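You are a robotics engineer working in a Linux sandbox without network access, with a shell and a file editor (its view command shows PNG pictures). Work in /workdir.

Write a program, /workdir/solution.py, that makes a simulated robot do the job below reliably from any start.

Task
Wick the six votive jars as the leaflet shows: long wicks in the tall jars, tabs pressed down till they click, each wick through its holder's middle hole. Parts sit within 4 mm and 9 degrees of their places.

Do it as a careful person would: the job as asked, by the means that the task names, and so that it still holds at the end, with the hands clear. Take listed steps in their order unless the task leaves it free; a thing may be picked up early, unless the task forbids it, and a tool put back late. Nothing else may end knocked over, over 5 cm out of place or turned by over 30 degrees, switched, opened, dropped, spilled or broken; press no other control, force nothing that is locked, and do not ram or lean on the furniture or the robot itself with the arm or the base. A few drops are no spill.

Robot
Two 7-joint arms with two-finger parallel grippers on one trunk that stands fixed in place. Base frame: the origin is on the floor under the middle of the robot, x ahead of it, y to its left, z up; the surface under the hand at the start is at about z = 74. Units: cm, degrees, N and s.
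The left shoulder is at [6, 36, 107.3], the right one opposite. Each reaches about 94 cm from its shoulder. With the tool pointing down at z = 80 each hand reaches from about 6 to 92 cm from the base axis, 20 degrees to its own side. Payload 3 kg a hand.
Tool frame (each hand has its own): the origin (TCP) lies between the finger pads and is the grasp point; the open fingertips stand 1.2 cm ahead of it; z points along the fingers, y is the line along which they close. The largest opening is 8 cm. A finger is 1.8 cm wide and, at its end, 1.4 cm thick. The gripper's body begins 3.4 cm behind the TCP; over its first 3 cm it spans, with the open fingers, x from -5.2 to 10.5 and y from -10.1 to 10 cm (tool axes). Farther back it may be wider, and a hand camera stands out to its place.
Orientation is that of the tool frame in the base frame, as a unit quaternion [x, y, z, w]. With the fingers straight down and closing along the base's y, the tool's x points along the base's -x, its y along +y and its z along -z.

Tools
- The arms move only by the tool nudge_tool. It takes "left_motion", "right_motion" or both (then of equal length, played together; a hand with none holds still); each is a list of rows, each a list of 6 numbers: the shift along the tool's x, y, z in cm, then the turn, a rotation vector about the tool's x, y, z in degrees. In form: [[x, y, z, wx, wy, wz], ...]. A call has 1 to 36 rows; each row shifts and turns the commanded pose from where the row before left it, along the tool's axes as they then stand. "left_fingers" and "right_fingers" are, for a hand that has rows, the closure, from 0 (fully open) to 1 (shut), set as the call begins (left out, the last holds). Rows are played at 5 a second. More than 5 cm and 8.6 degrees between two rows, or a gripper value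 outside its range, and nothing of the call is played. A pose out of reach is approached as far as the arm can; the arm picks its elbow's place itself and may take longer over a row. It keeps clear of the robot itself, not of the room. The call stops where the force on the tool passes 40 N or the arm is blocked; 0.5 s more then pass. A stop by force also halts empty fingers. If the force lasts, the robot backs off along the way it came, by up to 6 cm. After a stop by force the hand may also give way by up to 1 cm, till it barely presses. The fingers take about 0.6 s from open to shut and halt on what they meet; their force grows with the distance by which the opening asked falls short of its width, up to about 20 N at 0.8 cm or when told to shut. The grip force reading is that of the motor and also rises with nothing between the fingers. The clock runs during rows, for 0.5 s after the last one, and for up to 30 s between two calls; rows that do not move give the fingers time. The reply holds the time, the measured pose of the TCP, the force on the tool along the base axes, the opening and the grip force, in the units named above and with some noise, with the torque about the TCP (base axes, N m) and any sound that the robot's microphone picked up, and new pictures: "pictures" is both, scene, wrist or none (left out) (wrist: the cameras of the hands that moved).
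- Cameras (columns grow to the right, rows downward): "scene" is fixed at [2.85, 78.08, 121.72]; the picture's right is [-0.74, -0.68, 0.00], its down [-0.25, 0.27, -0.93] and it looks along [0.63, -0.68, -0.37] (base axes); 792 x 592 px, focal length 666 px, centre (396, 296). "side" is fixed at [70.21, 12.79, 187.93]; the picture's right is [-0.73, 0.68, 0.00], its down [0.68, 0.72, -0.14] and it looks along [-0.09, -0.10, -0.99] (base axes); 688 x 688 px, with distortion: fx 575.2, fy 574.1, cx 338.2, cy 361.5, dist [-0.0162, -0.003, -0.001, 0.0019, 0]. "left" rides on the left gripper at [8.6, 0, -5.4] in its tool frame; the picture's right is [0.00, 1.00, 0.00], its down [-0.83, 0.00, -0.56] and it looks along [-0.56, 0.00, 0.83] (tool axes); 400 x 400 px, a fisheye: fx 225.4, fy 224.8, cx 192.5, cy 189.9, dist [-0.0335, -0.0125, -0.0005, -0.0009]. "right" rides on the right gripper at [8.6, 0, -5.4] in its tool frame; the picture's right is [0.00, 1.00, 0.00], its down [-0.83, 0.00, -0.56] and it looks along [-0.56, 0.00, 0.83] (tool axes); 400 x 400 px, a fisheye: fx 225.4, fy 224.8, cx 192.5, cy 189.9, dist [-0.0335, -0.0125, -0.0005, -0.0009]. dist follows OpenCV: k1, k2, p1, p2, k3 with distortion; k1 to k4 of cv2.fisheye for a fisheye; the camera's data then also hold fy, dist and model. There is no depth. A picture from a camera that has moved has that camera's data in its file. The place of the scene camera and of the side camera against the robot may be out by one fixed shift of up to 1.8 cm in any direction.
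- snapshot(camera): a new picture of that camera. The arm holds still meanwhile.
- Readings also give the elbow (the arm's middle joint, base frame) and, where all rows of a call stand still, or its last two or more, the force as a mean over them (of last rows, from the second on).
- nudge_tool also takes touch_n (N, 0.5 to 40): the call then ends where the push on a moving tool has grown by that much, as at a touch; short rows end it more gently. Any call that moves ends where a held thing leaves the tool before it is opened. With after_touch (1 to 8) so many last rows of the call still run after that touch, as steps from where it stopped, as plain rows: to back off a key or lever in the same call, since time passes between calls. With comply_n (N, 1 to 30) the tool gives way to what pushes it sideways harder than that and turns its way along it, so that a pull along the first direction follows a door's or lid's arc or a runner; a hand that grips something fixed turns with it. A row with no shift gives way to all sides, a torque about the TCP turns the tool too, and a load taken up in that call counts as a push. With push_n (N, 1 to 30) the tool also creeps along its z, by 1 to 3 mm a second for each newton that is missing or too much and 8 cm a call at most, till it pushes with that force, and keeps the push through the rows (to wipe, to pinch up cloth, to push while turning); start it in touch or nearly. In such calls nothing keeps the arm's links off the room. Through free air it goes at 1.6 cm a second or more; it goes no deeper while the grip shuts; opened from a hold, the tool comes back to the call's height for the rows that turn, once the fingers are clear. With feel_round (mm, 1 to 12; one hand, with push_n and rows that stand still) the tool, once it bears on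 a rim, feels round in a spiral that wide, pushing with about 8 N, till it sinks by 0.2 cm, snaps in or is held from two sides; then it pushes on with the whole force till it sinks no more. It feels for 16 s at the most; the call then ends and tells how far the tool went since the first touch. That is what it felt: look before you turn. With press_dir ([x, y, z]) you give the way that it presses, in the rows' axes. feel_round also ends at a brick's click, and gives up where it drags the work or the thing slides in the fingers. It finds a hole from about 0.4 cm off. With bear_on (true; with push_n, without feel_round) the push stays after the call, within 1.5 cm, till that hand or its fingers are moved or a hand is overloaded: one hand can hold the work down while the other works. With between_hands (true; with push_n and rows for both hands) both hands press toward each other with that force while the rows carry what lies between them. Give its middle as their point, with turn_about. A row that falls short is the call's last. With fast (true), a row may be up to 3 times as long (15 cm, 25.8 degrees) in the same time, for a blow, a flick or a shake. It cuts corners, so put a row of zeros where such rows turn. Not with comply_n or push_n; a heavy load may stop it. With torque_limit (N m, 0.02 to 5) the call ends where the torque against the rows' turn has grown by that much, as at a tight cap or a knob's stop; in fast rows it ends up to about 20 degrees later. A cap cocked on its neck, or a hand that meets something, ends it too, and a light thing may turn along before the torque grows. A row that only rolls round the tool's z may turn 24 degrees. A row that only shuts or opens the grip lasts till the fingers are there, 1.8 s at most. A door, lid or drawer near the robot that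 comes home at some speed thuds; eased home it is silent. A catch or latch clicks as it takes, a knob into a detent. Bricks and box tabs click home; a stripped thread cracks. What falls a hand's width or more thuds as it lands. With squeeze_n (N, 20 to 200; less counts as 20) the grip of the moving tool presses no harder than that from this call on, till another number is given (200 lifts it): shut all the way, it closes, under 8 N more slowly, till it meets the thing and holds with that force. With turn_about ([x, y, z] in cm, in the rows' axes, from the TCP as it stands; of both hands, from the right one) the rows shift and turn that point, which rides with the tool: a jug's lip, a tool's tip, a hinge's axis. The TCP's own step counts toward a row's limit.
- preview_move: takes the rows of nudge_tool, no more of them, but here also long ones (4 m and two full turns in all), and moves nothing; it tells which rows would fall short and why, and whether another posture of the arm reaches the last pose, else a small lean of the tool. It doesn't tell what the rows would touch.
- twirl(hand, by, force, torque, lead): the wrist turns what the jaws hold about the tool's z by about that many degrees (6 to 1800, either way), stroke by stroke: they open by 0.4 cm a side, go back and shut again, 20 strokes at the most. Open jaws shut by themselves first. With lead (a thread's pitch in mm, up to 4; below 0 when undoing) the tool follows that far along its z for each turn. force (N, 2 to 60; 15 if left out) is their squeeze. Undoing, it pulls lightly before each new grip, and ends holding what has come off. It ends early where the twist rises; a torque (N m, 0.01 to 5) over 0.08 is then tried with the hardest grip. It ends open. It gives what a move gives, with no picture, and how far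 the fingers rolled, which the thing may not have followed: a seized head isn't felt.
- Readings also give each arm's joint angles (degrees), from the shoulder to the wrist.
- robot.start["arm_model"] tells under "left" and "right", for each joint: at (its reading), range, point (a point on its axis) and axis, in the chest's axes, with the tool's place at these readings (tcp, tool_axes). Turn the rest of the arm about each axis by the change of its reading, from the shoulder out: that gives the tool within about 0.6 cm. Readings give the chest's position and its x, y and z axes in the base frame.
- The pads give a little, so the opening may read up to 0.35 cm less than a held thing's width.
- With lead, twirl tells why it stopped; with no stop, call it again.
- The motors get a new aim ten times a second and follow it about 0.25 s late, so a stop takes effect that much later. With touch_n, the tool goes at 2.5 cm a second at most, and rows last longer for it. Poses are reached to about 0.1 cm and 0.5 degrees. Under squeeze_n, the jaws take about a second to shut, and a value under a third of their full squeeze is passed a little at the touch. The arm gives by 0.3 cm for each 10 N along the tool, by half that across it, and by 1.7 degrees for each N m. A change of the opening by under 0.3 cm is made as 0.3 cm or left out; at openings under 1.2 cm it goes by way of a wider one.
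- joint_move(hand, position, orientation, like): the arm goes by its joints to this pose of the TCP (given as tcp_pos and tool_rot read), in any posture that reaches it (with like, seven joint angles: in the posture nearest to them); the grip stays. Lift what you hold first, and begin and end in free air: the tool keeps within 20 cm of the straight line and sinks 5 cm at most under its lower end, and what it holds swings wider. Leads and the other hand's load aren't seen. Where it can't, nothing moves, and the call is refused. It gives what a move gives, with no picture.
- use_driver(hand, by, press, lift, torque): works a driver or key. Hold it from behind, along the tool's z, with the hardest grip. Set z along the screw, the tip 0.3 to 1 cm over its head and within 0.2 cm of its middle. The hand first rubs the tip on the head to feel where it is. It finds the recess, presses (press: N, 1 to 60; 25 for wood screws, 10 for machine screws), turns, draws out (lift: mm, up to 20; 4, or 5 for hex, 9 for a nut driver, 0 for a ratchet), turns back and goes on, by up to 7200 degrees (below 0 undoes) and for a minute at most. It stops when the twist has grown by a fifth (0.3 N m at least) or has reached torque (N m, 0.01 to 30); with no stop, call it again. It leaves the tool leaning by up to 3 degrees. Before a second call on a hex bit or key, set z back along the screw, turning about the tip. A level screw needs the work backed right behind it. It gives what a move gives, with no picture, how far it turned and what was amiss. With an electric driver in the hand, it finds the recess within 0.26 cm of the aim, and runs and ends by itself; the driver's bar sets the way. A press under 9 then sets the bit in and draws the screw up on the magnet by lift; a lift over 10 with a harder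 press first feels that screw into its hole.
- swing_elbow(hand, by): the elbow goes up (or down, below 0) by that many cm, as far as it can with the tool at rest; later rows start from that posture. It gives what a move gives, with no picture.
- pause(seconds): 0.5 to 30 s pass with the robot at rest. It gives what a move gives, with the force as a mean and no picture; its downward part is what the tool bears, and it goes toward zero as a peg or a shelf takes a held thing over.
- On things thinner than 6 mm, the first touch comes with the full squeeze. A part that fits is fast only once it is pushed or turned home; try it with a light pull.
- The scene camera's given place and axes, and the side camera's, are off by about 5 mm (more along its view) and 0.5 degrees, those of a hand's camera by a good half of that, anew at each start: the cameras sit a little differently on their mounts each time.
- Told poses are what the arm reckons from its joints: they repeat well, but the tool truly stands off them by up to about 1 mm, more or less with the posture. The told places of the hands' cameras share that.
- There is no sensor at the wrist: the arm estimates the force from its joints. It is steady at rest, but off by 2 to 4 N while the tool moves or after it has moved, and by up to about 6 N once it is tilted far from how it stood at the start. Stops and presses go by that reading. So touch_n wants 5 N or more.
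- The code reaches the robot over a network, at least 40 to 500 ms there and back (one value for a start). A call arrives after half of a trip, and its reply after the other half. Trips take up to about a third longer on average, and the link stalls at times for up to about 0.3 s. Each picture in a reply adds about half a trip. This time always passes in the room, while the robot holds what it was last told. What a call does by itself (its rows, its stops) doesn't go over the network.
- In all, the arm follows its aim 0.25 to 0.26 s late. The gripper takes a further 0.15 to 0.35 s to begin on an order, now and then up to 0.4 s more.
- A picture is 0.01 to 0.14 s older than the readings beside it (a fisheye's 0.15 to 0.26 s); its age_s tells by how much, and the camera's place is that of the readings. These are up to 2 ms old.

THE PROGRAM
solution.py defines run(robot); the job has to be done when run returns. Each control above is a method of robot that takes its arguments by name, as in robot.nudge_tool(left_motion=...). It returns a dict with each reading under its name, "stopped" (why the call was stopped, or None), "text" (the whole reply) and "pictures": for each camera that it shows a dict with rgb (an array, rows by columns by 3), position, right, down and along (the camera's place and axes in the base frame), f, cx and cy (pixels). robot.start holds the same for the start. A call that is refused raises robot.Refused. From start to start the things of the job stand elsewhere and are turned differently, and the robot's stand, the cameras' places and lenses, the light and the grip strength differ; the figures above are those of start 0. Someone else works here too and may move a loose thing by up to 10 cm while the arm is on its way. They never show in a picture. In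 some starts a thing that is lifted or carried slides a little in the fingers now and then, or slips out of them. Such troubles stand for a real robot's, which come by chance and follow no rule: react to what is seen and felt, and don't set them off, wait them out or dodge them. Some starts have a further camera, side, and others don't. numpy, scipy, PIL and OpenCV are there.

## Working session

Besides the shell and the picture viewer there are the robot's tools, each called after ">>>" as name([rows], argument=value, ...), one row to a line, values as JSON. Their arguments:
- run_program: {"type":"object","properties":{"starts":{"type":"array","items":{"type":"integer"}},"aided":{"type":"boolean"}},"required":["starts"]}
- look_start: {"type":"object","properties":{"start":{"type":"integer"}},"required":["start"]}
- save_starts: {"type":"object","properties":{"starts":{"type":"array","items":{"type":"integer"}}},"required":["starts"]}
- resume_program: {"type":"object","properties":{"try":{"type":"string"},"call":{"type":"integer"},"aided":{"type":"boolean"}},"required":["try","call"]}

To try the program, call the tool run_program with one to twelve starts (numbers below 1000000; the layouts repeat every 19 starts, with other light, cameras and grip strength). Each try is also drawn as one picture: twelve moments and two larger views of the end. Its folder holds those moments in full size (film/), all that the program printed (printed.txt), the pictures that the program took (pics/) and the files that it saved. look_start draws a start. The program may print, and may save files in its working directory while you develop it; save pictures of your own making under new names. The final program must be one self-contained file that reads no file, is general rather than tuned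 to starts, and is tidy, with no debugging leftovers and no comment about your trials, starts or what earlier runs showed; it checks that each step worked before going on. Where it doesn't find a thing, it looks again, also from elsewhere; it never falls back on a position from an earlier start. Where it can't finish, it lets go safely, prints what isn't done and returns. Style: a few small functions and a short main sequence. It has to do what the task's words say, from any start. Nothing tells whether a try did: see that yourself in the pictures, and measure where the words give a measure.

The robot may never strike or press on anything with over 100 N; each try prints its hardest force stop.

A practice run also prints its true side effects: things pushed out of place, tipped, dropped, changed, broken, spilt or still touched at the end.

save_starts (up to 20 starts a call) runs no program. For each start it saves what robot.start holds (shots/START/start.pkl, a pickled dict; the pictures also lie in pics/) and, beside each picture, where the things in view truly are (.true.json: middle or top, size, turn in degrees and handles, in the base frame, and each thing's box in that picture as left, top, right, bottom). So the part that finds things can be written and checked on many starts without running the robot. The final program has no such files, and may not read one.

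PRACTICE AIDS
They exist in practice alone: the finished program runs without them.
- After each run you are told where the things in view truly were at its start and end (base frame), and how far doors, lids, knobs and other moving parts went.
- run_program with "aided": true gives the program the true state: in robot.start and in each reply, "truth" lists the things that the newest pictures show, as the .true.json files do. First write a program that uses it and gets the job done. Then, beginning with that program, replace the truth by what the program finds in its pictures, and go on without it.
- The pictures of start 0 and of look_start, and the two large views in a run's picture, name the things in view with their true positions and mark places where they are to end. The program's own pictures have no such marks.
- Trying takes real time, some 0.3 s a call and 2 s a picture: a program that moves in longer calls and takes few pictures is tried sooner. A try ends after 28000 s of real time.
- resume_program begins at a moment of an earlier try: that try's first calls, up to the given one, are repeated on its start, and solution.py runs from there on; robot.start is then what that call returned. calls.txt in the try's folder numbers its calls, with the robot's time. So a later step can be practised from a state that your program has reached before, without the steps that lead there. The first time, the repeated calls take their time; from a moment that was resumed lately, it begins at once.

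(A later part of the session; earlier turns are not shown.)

```bash
cd /workdir && sed -n 1,420p solution.py
```

```text
"""Wick six votive jars: jars into the board, wicks into the jars, holders over the wicks.

Units are cm and degrees in the base frame. A tool pose is [x, y, z, yaw, tilt]: the fingers close along a
level line, and a positive tilt points them toward the yaw's heading, which lowers the hand camera.
"""
from contextlib import contextmanager, suppress
from copy import copy
from dataclasses import dataclass, field, replace
from functools import lru_cache
from itertools import groupby, islice, product

import cv2
import numpy as np
from scipy.ndimage import maximum_filter1d
from scipy.optimize import least_squares
from scipy.spatial.transform import Rotation

TABLE = 74.0
BOARD_TOP, POCKET_FLOOR, POCKET_RADIUS = TABLE + 2.2, TABLE + 1.0, 3.03
STRIP_TOP, STRIP_FLOOR, RAIL_TOP, RACK_FLOOR = TABLE + 2.0, TABLE + 1.0, TABLE + 2.0, TABLE + 0.4
JAR_RADIUS, JAR_FLOOR, HOLDER_RISE = 2.9, 0.7, 0.9
LENGTH = {"tall jar": 7.8, "short jar": 5.4, "long wick": 9.5, "short wick": 7.1, "end of wick": 3.0}
SLAB = {"board": (30.0, 20.0, BOARD_TOP), "strip": (25.0, 4.4, STRIP_TOP), "rack": (26.4, 9.6, RAIL_TOP)}
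CAMERA_PLACE = np.array([8.6, 0, -5.4])
CAMERA_AXES = np.array([[0, 1, 0], [-0.827, 0, -0.562], [-0.562, 0, 0.827]])
GRIPPER_PATCH = np.s_[372:395, 140:260]
AMBER, PALE = np.float32([2.0, -3.3, 1.0]), np.float32([0.3, 0.2, 0.8])
EX, EY, UP = np.eye(3)
RANDOM = np.random.default_rng(0)


class Setback(Exception):
    """A step went wrong, and may be tried again."""


class Miss(Setback):
    """A pose wasn't reached, or was of no use."""


class Unfinished(Exception):
    """A step can't be done."""


# ---------------------------------------------------------------- geometry

def wrap(angle, period=360):
    return (angle + period / 2) % period - period / 2


def heading(vector):
    return np.degrees(np.arctan2(vector[1], vector[0]))


def level(yaw):
    return np.array([np.cos(np.radians(yaw)), np.sin(np.radians(yaw)), 0.0])


def turned(yaw, pitch=0.0):
    """Axes turned to a heading, with their x raised by the pitch."""
    return Rotation.from_euler("ZY", np.stack(np.broadcast_arrays(yaw, -pitch), -1), degrees=True).as_matrix()


def tool_axes(yaw, tilt):
    return turned(yaw, tilt) @ np.diag([-1.0, 1.0, -1.0])


def apart(a, b):
    """Level distance between points."""
    return np.linalg.norm(np.asarray(a)[..., :2] - np.asarray(b)[..., :2], axis=-1)


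def unit(vector):
    return vector / np.linalg.norm(vector, axis=-1, keepdims=True)


def at_height(point, z):
    return np.array([point[0], point[1], z])


def lattice(xs, ys, zs):
    return np.array(list(product(xs, ys, zs)), float)


def span(low, high, step=1.0):
    return np.linspace(low, high, int(np.ceil(abs(high - low) / step)) + 1)


@dataclass(frozen=True, eq=False)
class Thing:
    """A part's pose. The origin is at its top (rim, tip or plate) and its z points up when it stands upright."""
    kind: str
    pos: np.ndarray
    axes: np.ndarray
    score: float = 0.0
    stray: bool = False

    def point(self, local):
        return self.pos + np.asarray(local, float) @ self.axes.T

    def shifted(self, shift):
        return replace(self, pos=self.pos + shift)

    def swung(self, spot, turn):
        """Turned about one of its spots by a rotation vector."""
        axes = Rotation.from_rotvec(turn, degrees=True).as_matrix() @ self.axes
        return replace(self, pos=self.point(spot) - axes @ spot, axes=axes)

    @property
    def yaw(self):
        return heading(self.axes[:, 0])

    @property
    def lean(self):
        return np.degrees(np.arccos(np.clip(self.axes[2, 2], -1, 1)))


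# ---------------------------------------------------------------- pictures

class View:
    """A hand-camera picture in log colour, balanced on the white gripper, which is then blanked out."""

    def __init__(self, picture, mount, gap):
        self.picture, self.mount = picture, mount
        self.told = np.array([picture["right"], picture["down"], picture["along"]], float)
        colour = np.log(picture["rgb"].astype(np.float32) + 20)
        colour -= np.median(colour[GRIPPER_PATCH], axis=(0, 1))
        blank = np.where(self.hidden(gap), np.nan, 0).astype(np.float32)[..., None]
        self.layers = {blur: cv2.GaussianBlur(colour, (0, 0), 0.7 * blur) + blank for blur in (1, 2, 4)}

    @property
    def axes(self):
        return Rotation.from_rotvec(self.mount[3:]).as_matrix() @ self.told

    @property
    def eye(self):
        return self.picture["position"] + self.mount[:3] @ self.told

    def lens(self, rays):
        """Pixels of rays given in the camera's axes."""
        picture = self.picture
        off_axis = np.hypot(rays[..., 0], rays[..., 1]) + 1e-9
        angle = np.arctan2(off_axis, rays[..., 2])
        k1, k2, k3, k4 = map(float, picture["dist"])
        square = np.minimum(angle, 1.2) ** 2
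        scale = angle * (1 + square * (k1 + square * (k2 + square * (k3 + square * k4)))) / off_axis
        return np.stack([rays[..., 0] * scale * float(picture["f"]) + float(picture["cx"]),
                         rays[..., 1] * scale * float(picture["fy"]) + float(picture["cy"])], -1)

    def hidden(self, gap):
        """Pixels that show the gripper or lie outside the lens circle."""
        solids = [lattice((-3, 2.6), (y, y + 1), (-9, -3.0)) for y in range(-12, 12)]
        for side in (1, -1):
            solids.append(lattice((-1.1, 1.2), side * (gap / 2 + np.array([0.0, 1.7])), (-0.9, 1.4)))
            solids.append(np.vstack([lattice((-1.2, 1.3), side * (gap / 2 + np.array([0.6, 1.9])), [-0.6]),
                                     lattice((-1.3, 1.5), side * (gap / 2 + np.array([1.0, 3.2])), (-2.0, -3.4))]))
        mask = np.ones(self.picture["rgb"].shape[:2], np.uint8)
        cv2.circle(mask, (round(self.picture["cx"]), round(self.picture["cy"])), int(0.96 * self.picture["f"]), 0, -1)
        for solid in solids:
            pixels = self.lens((solid - CAMERA_PLACE) @ CAMERA_AXES.T).round().astype(np.int32)
            cv2.fillConvexPoly(mask, cv2.convexHull(pixels), 1)
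        return mask > 0

    def without(self, solids):
        """The same view with some convex solids, each given by its corners, blanked out."""
        mask = np.zeros(self.picture["rgb"].shape[:2], np.uint8)
        for corners in solids:
            cv2.fillConvexPoly(mask, cv2.convexHull(self.pixels(corners).round().astype(np.int32)), 1)
        view = copy(self)
        view.layers = {blur: np.where(mask[..., None], np.nan, layer) for blur, layer in self.layers.items()}
        return view

    def pixels(self, points, precision=np.float32):
        return self.lens((points - self.eye).astype(precision) @ self.axes.T.astype(precision))

    def read(self, pixels, blur=1):
        grid = pixels.reshape(len(pixels), -1, 2).astype(np.float32)
        colours = cv2.remap(self.layers[blur], grid, None, cv2.INTER_LINEAR, borderValue=(np.nan,) * 3)
        return colours.reshape(*pixels.shape[:-1], 3)

    def colours(self, points, blur=1):
        return self.read(self.pixels(points), blur)

    def across(self, points, tangents, half_width, blur):
        """Colours on a curve and just to either side of it."""
        middle = self.pixels(points)
        normal = (self.pixels(points + 0.2 * tangents) - middle)[..., ::-1] * np.float32([1, -1])
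        reach = half_width * self.picture["f"] / np.linalg.norm(points - self.eye, axis=-1) + 0.7 + 0.9 * blur
        normal *= (reach / (np.linalg.norm(normal, axis=-1) + 1e-6))[..., None]
        return [self.read(middle + side * normal, blur) for side in (0, 1, -1)]

    def line(self, points, tangents, half_width, tint, blur):
        """From 0 to 1, how clearly a thin line runs through each point that has more of a tint than both sides."""
        middle, left, right = (colours @ tint for colours in self.across(points, tangents, half_width, blur))
        return soft(np.sqrt(np.maximum(middle - left, 0) * np.maximum(middle - right, 0)))

    def edge(self, points, tangents, blur):
        """From 0 to 1, how clearly the colour steps across each point."""
        _, left, right = self.across(points, tangents, 0.0, blur)
        return soft(np.linalg.norm(left - right, axis=-1) / 2)


def soft(contrast):
    return contrast / (np.abs(contrast) + 0.15)


def warmth(colours):
    """Red over green: below zero on the teal table, near zero on metal and paper, above it on wood and amber."""
    return colours[..., 0] - colours[..., 1]


def yellowness(colours):
    return colours[..., 1] - colours[..., 2]


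def greyness(colours):
    """From 1 on bare metal to about -1 on anything coloured or black."""
    darkness = np.maximum(-0.45 - colours[..., 1], 0) / 2
    return 1 - np.minimum((np.hypot(warmth(colours), yellowness(colours) + 0.05) + darkness) / 0.14, 1.4) ** 2


def seen_mean(samples, doubt=0.1):
    """Mean along the last axis over the samples in sight; it shrinks where few are."""
    seen = np.isfinite(samples)
    return np.where(seen, samples, 0).sum(-1) / ((1 - doubt) * seen.sum(-1) + doubt * samples.shape[-1])


# ---------------------------------------------------------------- shapes

def ring(radius, count, centre=(0, 0, 0)):
    """Points and tangents of a level circle."""
    angles = np.linspace(0, 2 * np.pi, count, endpoint=False)
    out = np.c_[np.cos(angles), np.sin(angles), np.zeros(count)]
    return np.stack([centre + radius * out, np.cross(UP, out)])


def stroke(start, end, count):
    """Points and tangents of a straight line."""
    start, end = np.array(start, float), np.array(end, float)
    points = start + (np.arange(count)[:, None] + 0.5) / count * (end - start)
    return np.stack([points, np.tile((end - start) / np.linalg.norm(end - start), (count, 1))])


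def outline(length, width, step):
    corners = np.array([[1, 1, 0], [-1, 1, 0], [-1, -1, 0], [1, -1, 0]]) * [length / 2, width / 2, 0]
    return np.hstack([stroke(a, b, int(np.ceil(np.linalg.norm(a - b) / step)))
                      for a, b in zip(corners, np.roll(corners, 1, 0))])


def placed(shape, pos, axes):
    """A shape's points and tangents at each of many poses."""
    axes = np.swapaxes(axes, -1, -2).astype(np.float32)
    points, tangents = shape.astype(np.float32)
    return pos[:, None].astype(np.float32) + points @ axes, tangents @ axes


def holder_side(side):
    """One long edge of a holder: narrow at the waist, stepping down toward both ends."""
    x = np.r_[np.linspace(-2.8, 2.8, 13), -4.2, -3.75, -3.25, 3.25, 3.75, 4.2]
    points = np.c_[x, side * np.minimum(0.73 + 0.036 * x ** 2, 1.2), -0.27 * np.maximum(np.ceil(2 * abs(x) - 6), 0)]
    return np.stack([points, np.c_[np.ones_like(x), side * 0.072 * x * (abs(x) < 3.5), 0 * x]])


POCKETS = lattice((-10, 0, 10), (-5, 5), [0])
STRIP_HOLES = lattice(4.0 * (np.arange(6) - 2.5), [0], [0])
RACK_SLOTS = lattice(4.3 * (np.arange(6) - 2.5), [0], [HOLDER_RISE])
HOLDER_HOLES = lattice((-1.78, 0, 1.78), [0], [0])
RIM, TAB = ring(2.71, 32, (0, 0, -0.03)), ring(0.67, 10, (0, 0, 0.05))
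BOARD_EDGES = np.hstack([outline(30, 20, 2.5)] + [ring(POCKET_RADIUS, 14, centre) for centre in POCKETS])
STRIP_EDGES = np.hstack([outline(25, 4.4, 2.5)] + [ring(0.85, 8, centre) for centre in STRIP_HOLES])
HOLDER_RIM = np.hstack([holder_side(1), holder_side(-1)]
                       + [stroke((x, -1, -0.8), (x, 1, -0.8), 4) for x in (-4.45, 4.45)])
HOLDER_EDGES = np.hstack([HOLDER_RIM] + [ring(size, 8, hole) for hole, size in zip(HOLDER_HOLES, (0.17, 0.32, 0.17))])
HOLDER_PIECES = [np.vstack([lattice([0], (-0.8, 0.8), [0]), lattice([2.8 * end], (-1.1, 1.1), [0]),
                            lattice([4.5 * end], (-1.3, 1.3), [-0.8])]) for end in (1, -1)]
HOLDER_PLATE = np.hstack([stroke((-4, y, -0.1), (4, y, -0.1), 8) for y in (-0.45, 0.45)])


def match_board(view, kind, pos, axes, blur):
    return view.edge(*placed(BOARD_EDGES, pos, axes), blur)


def match_strip(view, kind, pos, axes, blur):
    return view.edge(*placed(STRIP_EDGES, pos, axes), blur)


def match_holder(view, kind, pos, axes, blur):
    """Grey metal within the holder's outline."""
    plate = view.colours(placed(HOLDER_PLATE, pos, axes)[0], blur)
    return np.hstack([view.edge(*placed(HOLDER_EDGES, pos, axes), blur), greyness(plate)])


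def match_rack(view, kind, pos, axes, blur):
    across = turned(90)
    return np.hstack([match_holder(view, kind, pos + axes @ slot, axes @ across, blur) for slot in RACK_SLOTS])


def match_jar(view, kind, pos, axes, blur):
    """The rim, and for a jar that is not upright also the tint and the outline of its wall."""
    tint = AMBER if kind == "tall jar" else PALE
    rim = view.line(*placed(RIM, pos, axes), 0.13, tint, blur)
    if axes[0, 2, 2] > 0.8:
        return rim
    wall = view.line(*placed(stroke((0, 0, -1), (0, 0, 1 - LENGTH[kind]), 16), pos, axes), JAR_RADIUS + 0.4, tint, blur)
    along = axes[:, None, :, 2]
    sight = view.eye - pos[:, None]
    sight -= along * (sight * along).sum(-1, keepdims=True)
    ratio = np.minimum(JAR_RADIUS / np.linalg.norm(sight, axis=-1, keepdims=True), 1)
    toward, beside = unit(sight), np.cross(along, unit(sight))
    depths = np.linspace(0.1, 0.9, 8)[:, None] * LENGTH[kind]
    angles = np.arccos(ratio) * np.linspace(-0.85, 0.85, 8)[:, None]
    curves = [(JAR_RADIUS * (ratio * toward + side * np.sqrt(1 - ratio ** 2) * beside) - depths * along, along)
              for side in (1, -1)]
    curves += [(JAR_RADIUS * (np.cos(angles) * toward + np.sin(angles) * beside) - depth * along,
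                np.cos(angles) * beside - np.sin(angles) * toward) for depth in (0, LENGTH[kind])]
    return np.hstack([rim, wall] + [view.edge(pos[:, None] + points, tangents, blur) for points, tangents in curves])


def match_wick(view, kind, pos, axes, blur):
    """A pale rod that ends at the tip, with a tab at its foot."""
    rod = np.hstack([stroke((0, 0, -0.1), (0, 0, 1 - LENGTH[kind]), 16), stroke((0, 0, 0.2), (0, 0, -0.3), 4),
                     stroke((0, 0, 0.2), (0, 0, 0.7), 4)])
    found = view.line(*placed(rod, pos, axes), 0.14, PALE, blur) * np.r_[np.full(20, 1.2), np.full(4, -1.2)]
    if kind == "end of wick":
        return found
    return np.hstack([found, view.edge(*placed(TAB, pos - LENGTH[kind] * axes[:, :, 2], axes), blur)])


def match_tab(view, kind, pos, axes, blur):
    face = view.colours(placed(ring(0.35, 10), pos, axes)[0], blur)
    return np.hstack([view.edge(*placed(TAB, pos, axes), blur), greyness(face) / 2])


MATCH = {"board": match_board, "strip": match_strip, "rack": match_rack, "holder": match_holder,
         "jar": match_jar, "wick": match_wick, "tab": match_tab}
CLEARLY = {"board": 0.3, "strip": 0.4, "rack": 0.4, "holder": 0.22, "jar": 0.17, "wick": 0.4, "tab": 0.25}
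SURELY = {"holder": 0.55, "jar": 0.38, "wick": 0.5}
CLOSELY = (0.3, 0.3, 0), (0, 0, 1)


def family(kind):
    return kind.split()[-1]


def scores(views, kind, pos, axes, blur=1):
    """How well a kind of thing, at each of many poses, matches the views."""
    match = MATCH[family(kind)]
    return np.concatenate([
        seen_mean(np.hstack([match(view, kind, pos[i:i + 4000], axes[i:i + 4000], blur) for view in views]))
        for i in range(0, len(pos), 4000)])


def fit(views, thing, shift, turn=(0, 0, 0), frame=np.eye(3), pivot=(0, 0, 0), blurs=(2, 2, 2, 1, 1, 1, 1, 1, 1)):
    """The best matching pose near the given one, by a shrinking random search along and about the frame's axes."""
    spread = np.r_[shift, np.radians(turn)]
    free = spread > 0
    mean, cover = np.zeros(free.sum()), np.eye(free.sum())
    for blur in blurs:
        draws = np.vstack([mean, RANDOM.multivariate_normal(mean, cover, 60 * free.sum())])
        steps = np.zeros((len(draws), 6))
        steps[:, free] = draws * spread[free]
        axes = Rotation.from_rotvec(steps[:, 3:] @ frame.T).as_matrix() @ thing.axes
        pos = thing.point(pivot) + steps[:, :3] @ frame.T - axes @ np.asarray(pivot, float)
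        found = scores(views, thing.kind, pos, axes, blur)
        best = np.argsort(0.002 * (draws ** 2).sum(1) - found)[:5 * free.sum() + 3]
        mean = np.average(draws[best], axis=0, weights=1 / np.arange(1, len(best) + 1))
        cover = 0.9 * (draws[best] - mean).T @ (draws[best] - mean) / len(best) + 0.1 * cover
    return replace(thing, pos=pos[best[0]], axes=axes[best[0]], score=found[best[0]])


# ---------------------------------------------------------------- finding things on the table

CELL = 0.5
FIELD = np.stack(np.meshgrid(np.arange(20, 110, CELL), np.arange(-62, 102, CELL), [0.0], indexing="ij"), -1)[:, :, 0]


def plan_view(views, z):
    """The table from straight above, as far as things lie at height z."""
    total, weights = 0, 1e-12
    for view in views:
        colours = view.colours(FIELD + z * UP)
        weight = np.isfinite(colours[..., :1]) * np.linalg.norm(FIELD + z * UP - view.eye, axis=-1)[..., None] ** -6.0
        total, weights = total + np.nan_to_num(colours) * weight * 1e9, weights + weight * 1e9
    return np.where(weights > 1e-11, total / weights, np.nan)


def materials(views, z):
    """Masks of what the plan view shows."""
    colours = plan_view(views, z)
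    table = (warmth(colours) < -0.13) & (yellowness(colours) < 0.15)
    light = colours[..., 1] - np.median(colours[table][:, 1])
    wood = (warmth(colours) + yellowness(colours) > 0.28) & (light > -0.45)
    grey = np.isfinite(light) & ~table & ~wood
    top = np.zeros(table.shape, np.uint8)
    cells = cv2.findNonZero(cv2.morphologyEx(table.astype(np.uint8), cv2.MORPH_OPEN, np.ones((7, 7), np.uint8)))
    top = cv2.fillConvexPoly(top, cv2.convexHull(cells), 1) > 0
    return {"table": table, "top": top, "wood": wood & top, "grey": grey & top,
            "dark": grey & top & (light < -0.4), "pale": grey & (light > -0.2)}


def best_rectangle(inside, around, size, yaws, open_back=False):
    """The rectangle that best covers one mask with the other in a band round it: (score, place, yaw)."""
    reach = int((np.hypot(*size) / 2 + 3) / CELL)
    offsets = np.moveaxis(np.mgrid[-reach:reach + 1, -reach:reach + 1], 0, -1) * CELL
    best = []
    for yaw in yaws:
        local = offsets @ turned(yaw)[:2, :2]
        outside = (np.abs(local) - np.array(size) / 2).max(-1)
        core, band = outside < 0, (outside > 0.5) & (outside < 2.5) & ~(open_back & (local[..., 0] > 0))
        score = sum(cv2.filter2D(mask.astype(np.float32), -1, part / part.sum(), borderType=cv2.BORDER_CONSTANT)
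                    for mask, part in ((inside, core), (around, band)))
        cell = np.unravel_index(score.argmax(), score.shape)
        best.append((score[cell] / 2, FIELD[cell], yaw))
    return max(best, key=lambda entry: entry[0])


def covered(thing, margin):
    """The cells of the plan view that a board, strip or rack takes up."""
    local = (FIELD - thing.pos) @ thing.axes
    return (np.abs(local[..., :2]) < np.array(SLAB[thing.kind][:2]) / 2 + margin).all(-1)
```

```bash
cd /workdir && sed -n 420,860p solution.py
```

```text
def find_slab(views, kind, inside, around):
    """The likeliest places by colour are tried until one also has the right shape."""
    *size, top = SLAB[kind]
    for _ in range(4):
        _, place, yaw = best_rectangle(inside, around, size, range(0, 180, 4))
        slab = fit(views, Thing(kind, place + top * UP, turned(yaw)), (0.5, 0.5, 0), (0, 0, 2))
        if slab.score > 0.4:
            return slab
        inside = inside * ~covered(slab, 4)
    return None


def find_leaflet(views):
    """The leaflet, placed by its foot edge, from which it leans back."""
    seen = materials(views, TABLE)
    score, place, yaw = best_rectangle(seen["pale"], seen["table"] | seen["wood"], (8, 43), range(-40, 41, 3), True)
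    foot = Thing("leaflet", place - 4 * level(yaw) + TABLE * UP, turned(yaw, 60), score)
    return replace(foot, pos=foot.point([15.4, 0, 0]))


def peaks(places, values, distance, floor):
    """Indices of the best values over a floor that keep a distance from better ones."""
    chosen = []
    for index in np.argsort(-values)[:np.count_nonzero(values > floor)]:
        if all(np.linalg.norm(places[index] - places[other]) > distance for other in chosen):
            chosen.append(index)
    return chosen


def holder_in_slot(rack, slot):
    return Thing("holder", rack.point(slot), rack.axes @ turned(90))


def calibrate(views, rack):
    """Corrects a hand camera's mount, which the views share, until they all agree on where the holders lie."""
    mount, sightings = views[0].mount, []
    for view in views:
        near = fit([view], rack, (0.4, 0.4, 0), (0, 0, 1))
        for slot in RACK_SLOTS:
            holder = fit([view], holder_in_slot(near, slot), (0.12, 0.12, 0), (0, 0, 1.5))
            if holder.score > 0.45 and unit(view.eye - holder.pos)[2] > 0.6:
                sightings.append((view, slot, view.pixels(holder.point(HOLDER_HOLES))))

    def moved_rack(values):
        return Thing("rack", rack.pos + [values[6], values[7], 0], turned(rack.yaw + values[8]))

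    def misfit(values):
        mount[:] = values[:6]
        errors = [view.pixels(holder_in_slot(moved_rack(values), slot).point(HOLDER_HOLES), float) - pixels
                  for view, slot, pixels in sightings]
        return np.r_[np.ravel(errors), values[:3] / 0.4, values[3:6] / 0.008]

    solved = least_squares(misfit, np.r_[mount, 0, 0, 0], loss="soft_l1")
    errors = misfit(solved.x)
    return len(sightings) >= 10 and np.median(np.abs(errors[:-6])) < 0.6


def confirm(views, thing, shift=0.25, leniency=0.0):
    """The thing where the views show it, near where it was; None if they don't."""
    turn = 0 if is_round(thing) and thing.lean < 5 else 1.5
    seen = fit(views, thing, (shift, shift, 0), (0, 0, turn))
    clear = seen.score > (1 - leniency) * CLEARLY[family(thing.kind)]
    return seen if clear and apart(seen.pos, thing.pos) < 1.5 else None


def find_wicks(views, strip):
    """The wicks in the strip; a long one shows an end where a short one has none."""
    wicks = []
    for hole in strip.point(STRIP_HOLES):
        for kind in ("long wick", "short wick"):
            end = Thing("end of wick", at_height(hole, STRIP_FLOOR + LENGTH[kind]), np.eye(3))
            seen = fit(views, end, (0.1, 0.1, 0), blurs=(2, 1, 1))
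            if seen.score > 0.42 and apart(seen.pos, hole) < 0.6:
                wicks.append(replace(seen, kind=kind))
                break
    return wicks


# ---------------------------------------------------------------- what is known to be where

SOLIDS = {  # half length, half width, radius, half width of the hollow, bottom and top of each piece
    "table": [(300, 300, 0, -1, -50, 0)], "leaflet": [(15.4, 21.4, 0, -1, -14, 0.3)],
    "board": [(15, 10, 0, -1, -2.2, 0)], "strip": [(12.5, 2.2, 0, -1, -2, 0)],
    "rack": [(13.2, 4.8, 0, 3.3, -2, 0), (13.2, 4.8, 0, -1, -2, RACK_FLOOR - RAIL_TOP)],
    "holder": [(4.45, 1.2, 0, -1, -HOLDER_RISE, 0)],
    **{kind: [(0, 0, JAR_RADIUS, 2.6, -LENGTH[kind], 0),
              (0, 0, JAR_RADIUS, -1, -LENGTH[kind], JAR_FLOOR - LENGTH[kind])] for kind in ("tall jar", "short jar")},
    **{kind: [(0, 0, 0.14, -1, -LENGTH[kind], 0), (0, 0, 0.75, -1, -LENGTH[kind], 0.1 - LENGTH[kind])]
       for kind in ("long wick", "short wick")}}
RESTING_LEANS = {"jar": (0, 90), "wick": (0, 94), "holder": (0, 180)}
PROPPED_LEANS = {"jar": (22,), "wick": (25, 72, 109), "holder": (20, 50)}


def is_round(thing):
    return family(thing.kind) in ("jar", "wick")


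def distance(thing, points):
    """How far points are from a thing; zero within it."""
    x, y, z = np.moveaxis((points - thing.pos) @ thing.axes, -1, 0)
    gaps = []
    for half_x, half_y, outer, inner, bottom, top in SOLIDS[thing.kind]:
        out = np.hypot(np.maximum(abs(x) - half_x, 0), np.maximum(abs(y) - half_y, 0))
        gaps.append(np.hypot(np.maximum(np.maximum(out - outer, inner - (out if outer else abs(y))), 0),
                             np.maximum(np.maximum(z - top, bottom - z), 0)))
    return np.min(gaps, axis=0)


@lru_cache
def hull(kind):
    """Points on the outside of a part, in its own frame."""
    if kind == "holder":
        return np.vstack([HOLDER_RIM[0], HOLDER_RIM[0, ::2] - 0.1 * UP])
    return np.vstack([ring(outer, 12 if outer > 0.2 else 3)[0] + z * UP
                      for _, _, outer, _, bottom, top in SOLIDS[kind] for z in span(bottom, top, 1.4)])


def centre(kind):
    return -UP * LENGTH.get(kind, HOLDER_RISE) / 2


def middle(thing):
    return thing.point(centre(thing.kind))


def resting(kind, place, axes, floor):
    """A part with its middle over a place and its lowest point on a floor."""
    part = Thing(kind, np.zeros(3), axes)
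    return part.shifted(at_height(place - middle(part), floor - part.point(hull(kind))[:, 2].min()))


def long_axis(part):
    return part.axes[:, 2 if is_round(part) else 0]


def alike(part, other):
    """Whether two parts lie in about the same place, with their long axes along the same line."""
    return (np.linalg.norm((middle(part) - middle(other)) * [1, 1, 0.4]) < (0.9 if family(part.kind) == "wick" else 1.5)
            and abs(long_axis(part) @ long_axis(other)) > 0.96)


@dataclass(eq=False)
class Station:
    """A pocket of the board, with the kinds of parts that it takes and those that it has."""
    pocket: np.ndarray
    kinds: dict
    parts: dict = field(default_factory=dict)

    def goal(self, step, board):
        kind = self.kinds[step]
        if step == "jar":
            return Thing(kind, at_height(board.point(self.pocket), POCKET_FLOOR + LENGTH[kind]), np.eye(3))
        jar = self.parts["jar"]
        if step == "wick":
            return Thing(kind, jar.point([0, 0, JAR_FLOOR - LENGTH[jar.kind] + LENGTH[kind]]), np.eye(3))
        return Thing(kind, at_height((jar.pos + self.parts["wick"].pos) / 2, jar.pos[2] + 0.1), turned(board.yaw + 90))


def stations_of(board):
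    """The tall jars take the row that is farther from the robot's left shoulder."""
    far = np.sign(board.axes[:, 1] @ [1, -0.5, 0])
    rows = {far: ("tall jar", "long wick", "holder"), -far: ("short jar", "short wick", "holder")}
    return [Station(pocket, dict(zip(map(family, kinds), kinds)))
            for side, kinds in rows.items() for pocket in POCKETS[POCKETS[:, 1] * side > 0]]


class Scene:
    """Where everything was last seen."""

    def __init__(self):
        self.fixed = {"table": Thing("table", TABLE * UP, np.eye(3))}
        self.loose, self.missing, self.stations, self.fumbles = [], [], [], []
        self.top, self.setbacks = None, 0

    def things(self):
        return [*self.fixed.values(), *self.loose, *(p for station in self.stations for p in station.parts.values())]

    def distance(self, points, *skip):
        return np.min([distance(thing, points) for thing in self.things() if thing not in skip], axis=0)

    def floors(self, points):
        """The height of the flat surface under each point."""
        over = [distance(self.fixed[kind], points * [1, 1, 0] + (TABLE + 0.1) * UP) == 0 for kind in SLAB]
        return np.select(over, (BOARD_TOP, STRIP_TOP, RACK_FLOOR), TABLE)

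    def perches(self, place, radius):
        """Points on the table, and on or in the things there, on which a part may have come to rest."""
        places = FIELD[self.top & (apart(FIELD, place) < radius)]
        found = [places + np.outer(self.floors(places), UP), FIELD[covered(self.fixed["rack"], 0.6)] + RAIL_TOP * UP,
                 places[apart(places[:, None], self.fixed["board"].point(POCKETS)).min(1) < 2.5] + POCKET_FLOOR * UP,
                 self.fixed["strip"].point(STRIP_HOLES + (STRIP_FLOOR - STRIP_TOP) * UP)]
        for thing in self.things():
            if family(thing.kind) in ("holder", "jar") and thing.lean < 5:
                above = places + thing.pos[2] * UP
                found.append(above[(distance(thing, above) < 0.6) | (apart(above, thing.pos) < JAR_RADIUS)])
            if family(thing.kind) == "jar":
                inside = places + (thing.pos[2] - LENGTH[thing.kind] + JAR_FLOOR) * UP
                found += [inside[apart(inside, thing.pos) < 2], thing.point([[0, 0, 0.1 - HOLDER_RISE]])]
        found = np.vstack(found)
        return found[apart(found, place) < radius]

    def settled(self, part):
        """The part resting squarely on what is under it, if it nearly does."""
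        hinge = unit(np.cross(UP, part.axes[:, 2]) + 1e-9 * EX)
        floors = self.floors(middle(part)), POCKET_FLOOR if is_round(part) else RAIL_TOP
        options = [resting(part.kind, middle(part), part.swung(UP, hinge * (lean - part.lean)).axes, floor)
                   for lean, floor in product(RESTING_LEANS[family(part.kind)], floors) if abs(lean - part.lean) < 7]
        gaps = [abs(middle(rest) - middle(part))[2] for rest in options]
        return replace(options[np.argmin(gaps)], score=part.score) if min(gaps, default=1) < 0.35 else part

    def cuts(self, part, *skip):
        """Whether a part would cut into the board, the strip, the rack or a jar."""
        may_sink = 0.9 if is_round(part) and part.lean < 30 else 0.25
        core = middle(part) + 0.8 * (part.point(hull(part.kind)) - middle(part)) + may_sink * UP
        thin = [thing for thing in self.things() if family(thing.kind) not in (*SLAB, "jar")]
        return np.mean(self.distance(core, *thin, *skip) == 0) > 0.1

    def bears(self, part):
        """Whether something bears a part up on both sides of its middle."""
        points = part.point(hull(part.kind))
        touching = points[self.distance(points, self.fixed["leaflet"]) < 0.7] - middle(part)
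        offsets = touching @ level(heading(long_axis(part)))
        on_edge = part.kind == "holder" and (70 < part.lean < 110 or abs(part.axes[2, 1]) > 0.7)
        return (offsets < 0.5).any() and (offsets > -0.5).any() and not on_edge

    def is_free(self, part):
        """Whether a part could lie there, and is neither one of those known nor the leaflet's edge."""
        known = any(alike(part, other) for other in self.things() if family(other.kind) == family(part.kind))
        on_leaflet = distance(self.fixed["leaflet"], part.point(hull(part.kind))).mean() < 1.2
        return not known and not on_leaflet and self.bears(part) and not self.cuts(part)

    def inland(self):
        """How far each cell of the plan view is from the table's edge."""
        return cv2.distanceTransform(self.top.astype(np.uint8), cv2.DIST_L2, 3) * CELL

    def free_spots(self, part):
        """Roomy places on the table for a part, those near it and near the board first."""
        places = FIELD[::4, ::4].reshape(-1, 3) + (TABLE + 1) * UP
        room = np.minimum(self.distance(places, self.fixed["table"], part), self.inland()[::4, ::4].ravel() - 1.5)
        way = apart(places, self.fixed["board"].pos) + apart(places, part.pos)
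        return places[peaks(places, np.where(room > 4.5, np.minimum(room, 10) - 0.15 * way, -99), 6, -98)[:30]]

    def swap(self, old, new):
        self.loose = [new if part is old else part for part in self.loose]

    @contextmanager
    def supposing(self, part, elsewhere):
        self.swap(part, elsewhere)
        yield
        self.swap(elsewhere, part)

    def lose(self, part):
        self.loose.remove(part)
        self.missing.append(part)

    def move_board(self, board):
        """Notes where the board is now; what stands in it has gone along."""
        old, self.fixed["board"] = self.fixed["board"], board
        turn = board.axes @ old.axes.T
        for station in self.stations:
            station.parts = {step: replace(part, pos=board.pos + turn @ (part.pos - old.pos), axes=turn @ part.axes)
                             for step, part in station.parts.items()}


# ---------------------------------------------------------------- the arms

STILL = [0.0] * 6
REACH, CARRY_MARGIN, EASY, MOST_SETBACKS = 69.8, 2.0, 8.0, 30


def balls(radius, xs, ys, zs):
    points = lattice(xs, ys, zs)
    return np.c_[points, np.full(len(points), radius)]


BODY = np.vstack([balls(1, (-1.3, 0, 1.3), span(-9.2, 9.2, 1.3), [-4.4]),
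                  balls(2, (-1.3, 1.3), span(-8.4, 8.4, 2.2), [-7.5]),
                  balls(1.2, [-4.1], span(-3.3, 3.3, 1.4), (-6.2, -8)),
                  balls(1.2, (8.2, 9.5), (-0.4, 0.4), (-6.2, -7.4)), balls(1, (4, 5.5, 7), [0], [-8]),
                  balls(5, [0], [0], (-12, -15)), balls(6, [0], [0], (-19, -24))])
PAD = lattice(span(-0.9, 0.9, 0.05), [0], span(-0.9, 1.2, 0.05))


def finger_balls(gap):
    tips = balls(0.25, (-0.65, 0, 0.65), gap / 2 + np.array([0.25, 1.15]), (0.95, 0.3, -0.4))
    knuckles = balls(0.8, (-0.3, 0.3), gap / 2 + np.array([1.9]), (-1.9, -2.9))
    return np.vstack([tips, knuckles, tips * [1, -1, 1, 1], knuckles * [1, -1, 1, 1]])


def spread_out(poses, local):
    """Where points of the tool frame are at each pose."""
    return poses[:, None, :3] + local @ np.swapaxes(tool_axes(poses[:, 3], poses[:, 4]), 1, 2)


def raised(pose, height):
    return pose + [0, 0, height, 0, 0]


def moved(pose, shift):
    return pose + np.r_[shift, 0, 0]


class Arm:
    """One arm with its commanded pose, its camera and the part that it holds."""

    def __init__(self, robot, name, scene):
        self.robot, self.name, self.scene = robot, name, scene
        self.side = 1 if name == "left" else -1
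        self.shoulder, self.home = np.array([6, 36 * self.side, 107.3]), np.array([38, 62 * self.side, 106, 0, 0.0])
        self.mount, self.load, self.other, self.parked = np.zeros(6), None, None, True
        self.aim, self.heard, self.grip, self.as_taken, self.misses = np.zeros(5), "", None, None, []
        self.note(robot.start)
        self.sync()

    def note(self, reply):
        self.reply = reply
        self.pos = np.array(reply[f"{self.name}_tcp_pos"], float)
        self.axes = Rotation.from_quat(reply[f"{self.name}_tool_rot"]).as_matrix()
        self.gap, self.squeeze = reply[f"{self.name}_gripper_width"], reply[f"{self.name}_finger_force"]
        self.heard += str(reply.get("heard", ""))

    def sync(self):
        """Takes the measured pose for the commanded one, as the robot does after a stop."""
        yaw = self.aim[3] + wrap(heading(self.axes[:, 1]) - 90 - self.aim[3])
        self.aim = np.r_[self.pos, yaw, np.degrees(np.arctan2(-self.axes[2, 0], -self.axes[2, 2]))]
        self.aim_axes = self.axes

    def into_tool(self, part):
        return replace(part, pos=(part.pos - self.pos) @ self.axes, axes=self.axes.T @ part.axes)

    def held(self):
        return replace(self.load, pos=self.pos + self.axes @ self.load.pos, axes=self.axes @ self.load.axes)

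    def rows(self, poses, step, turn):
        """Rows that lead from the commanded pose through the given ones."""
        rows, last, pos, axes = [], self.aim, self.aim[:3], self.aim_axes
        for pose in poses:
            roll = Rotation.from_matrix(axes @ tool_axes(*last[3:]).T).as_rotvec()
            angle = np.linalg.norm((pose - last)[3:]) + np.degrees(np.linalg.norm(roll))
            count = int(max(np.linalg.norm((pose - last)[:3]) / step, angle / turn)) + 1
            for share in np.arange(1, count + 1) / count:
                goal = last + share * (pose - last)
                goal_axes = Rotation.from_rotvec(roll * (1 - share)).as_matrix() @ tool_axes(*goal[3:])
                twist = Rotation.from_matrix(axes.T @ goal_axes).as_rotvec(degrees=True)
                rows.append(np.r_[(goal[:3] - pos) @ axes, twist].tolist())
                pos, axes = goal[:3], goal_axes
            last = pose
        return rows

    def play(self, rows, gap=None, **options):
        """Plays rows until one is stopped or falls short; tells whether all went through."""
        if gap is not None:
            options[f"{self.name}_fingers"] = float(np.clip(1 - gap / 8, 0, 1))
        for first in range(0, len(rows), 36):
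            self.note(self.robot.nudge_tool(**{f"{self.name}_motion": rows[first:first + 36]}, **options))
            through = not self.reply["stopped"] and "out of reach" not in self.reply["text"]
            if not through or "push_n" in options:
                self.sync()
            if self.load:
                self.check_hold()
            if not through:
                return False
        return True

    def check_hold(self):
        """Notes a part that has left the fingers as missing, and opens them lest they pinch something else."""
        if self.gap < 0.4 * self.grip.width or self.squeeze < 5 or "left the tool" in (self.reply["stopped"] or ""):
            self.scene.missing.append(self.held())
            self.load = None
            self.set_gap(max(self.gap, 1.6))
            raise Setback("a part slipped out of the fingers")

    def move(self, *poses, step=3.0, **options):
        rows = self.rows(poses, step, 7.5)
        self.aim, self.aim_axes = poses[-1], tool_axes(*poses[-1][3:])
        return self.play(rows, **options)

    def miss(self, pose, why):
        """Gives up a pose, and shuns those like it from now on."""
        self.misses.append(pose)
        raise Miss(why)

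    def settle(self, pose):
        """Goes to a pose in free air, and makes up for what the arm falls short of it."""
        if not self.move(pose):
            self.miss(pose, "the arm didn't get there")
        if np.linalg.norm(pose[:3] - self.pos) > 0.07 or np.abs(self.axes - self.aim_axes).max() > 0.007:
            self.sync()
            self.move(pose)

    def lower(self, height, touch, beyond=0.0, step=0.5):
        """Goes straight down to a touch that is due at a height; an early one has to be felt twice.

        Tells how far above that height the tool ends.
        """
        for _ in range(4):
            before = self.pos[2]
            self.move(raised(self.aim, height - beyond - before), step=step, touch_n=touch)
            if self.pos[2] < height + 0.25 or self.pos[2] > before - 0.15:
                break
        return self.pos[2] - height

    def push_down(self, force, **options):
        self.play([STILL] * 6, push_n=force, press_dir=(-UP @ self.axes).tolist(), **options)

    def set_gap(self, gap):
        self.play([STILL] * 4, gap)

    def wrist(self, poses):
        """Where the wrist's last bend is, which lies off the tool's axis toward the shoulder."""
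        along = tool_axes(poses[:, 3], poses[:, 4])[:, :, 2]
        back = poses[:, :3] - 20.7 * along - self.shoulder
        return self.shoulder + back - 8.8 * unit(back - along * (back * along).sum(1, keepdims=True))

    def stretch(self, poses):
        return np.linalg.norm(self.wrist(poses) - self.shoulder, axis=1)

    def twist(self, poses):
        """The yaw, counted from the middle of what the wrist allows."""
        return poses[..., 3] - heading((poses[..., :3] - self.shoulder).T) + 45 * self.side

    def unwound(self, poses):
        poses = np.array(poses, float)
        poses[..., 3] += wrap(self.twist(poses)) - self.twist(poses)
        return poses

    def strain(self, poses):
        """How awkward each pose is; infinite if out of reach."""
        stretch, twist = self.stretch(poses), self.twist(poses)
        misses = sum((abs(poses - miss) < [3, 3, 6, 25, 9]).all(1) for miss in self.misses)
        cost = abs(twist - 45 * self.side) / 90 + np.maximum(stretch - 68, 0) + np.maximum(27 - stretch, 0) / 2
        return np.where((stretch < REACH) & (abs(twist) < 155) & (misses < 2), cost + 2 * misses, np.inf)

    def room(self, poses, shape, skip=None):
        """The least distance, at each pose, between things and a set of balls that ride with the tool."""
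        return (self.scene.distance(spread_out(poses, shape[:, :3]), skip) - shape[:, 3]).min(1)

    def forearm_room(self, poses):
        wrist = self.wrist(poses)[:, None]
```

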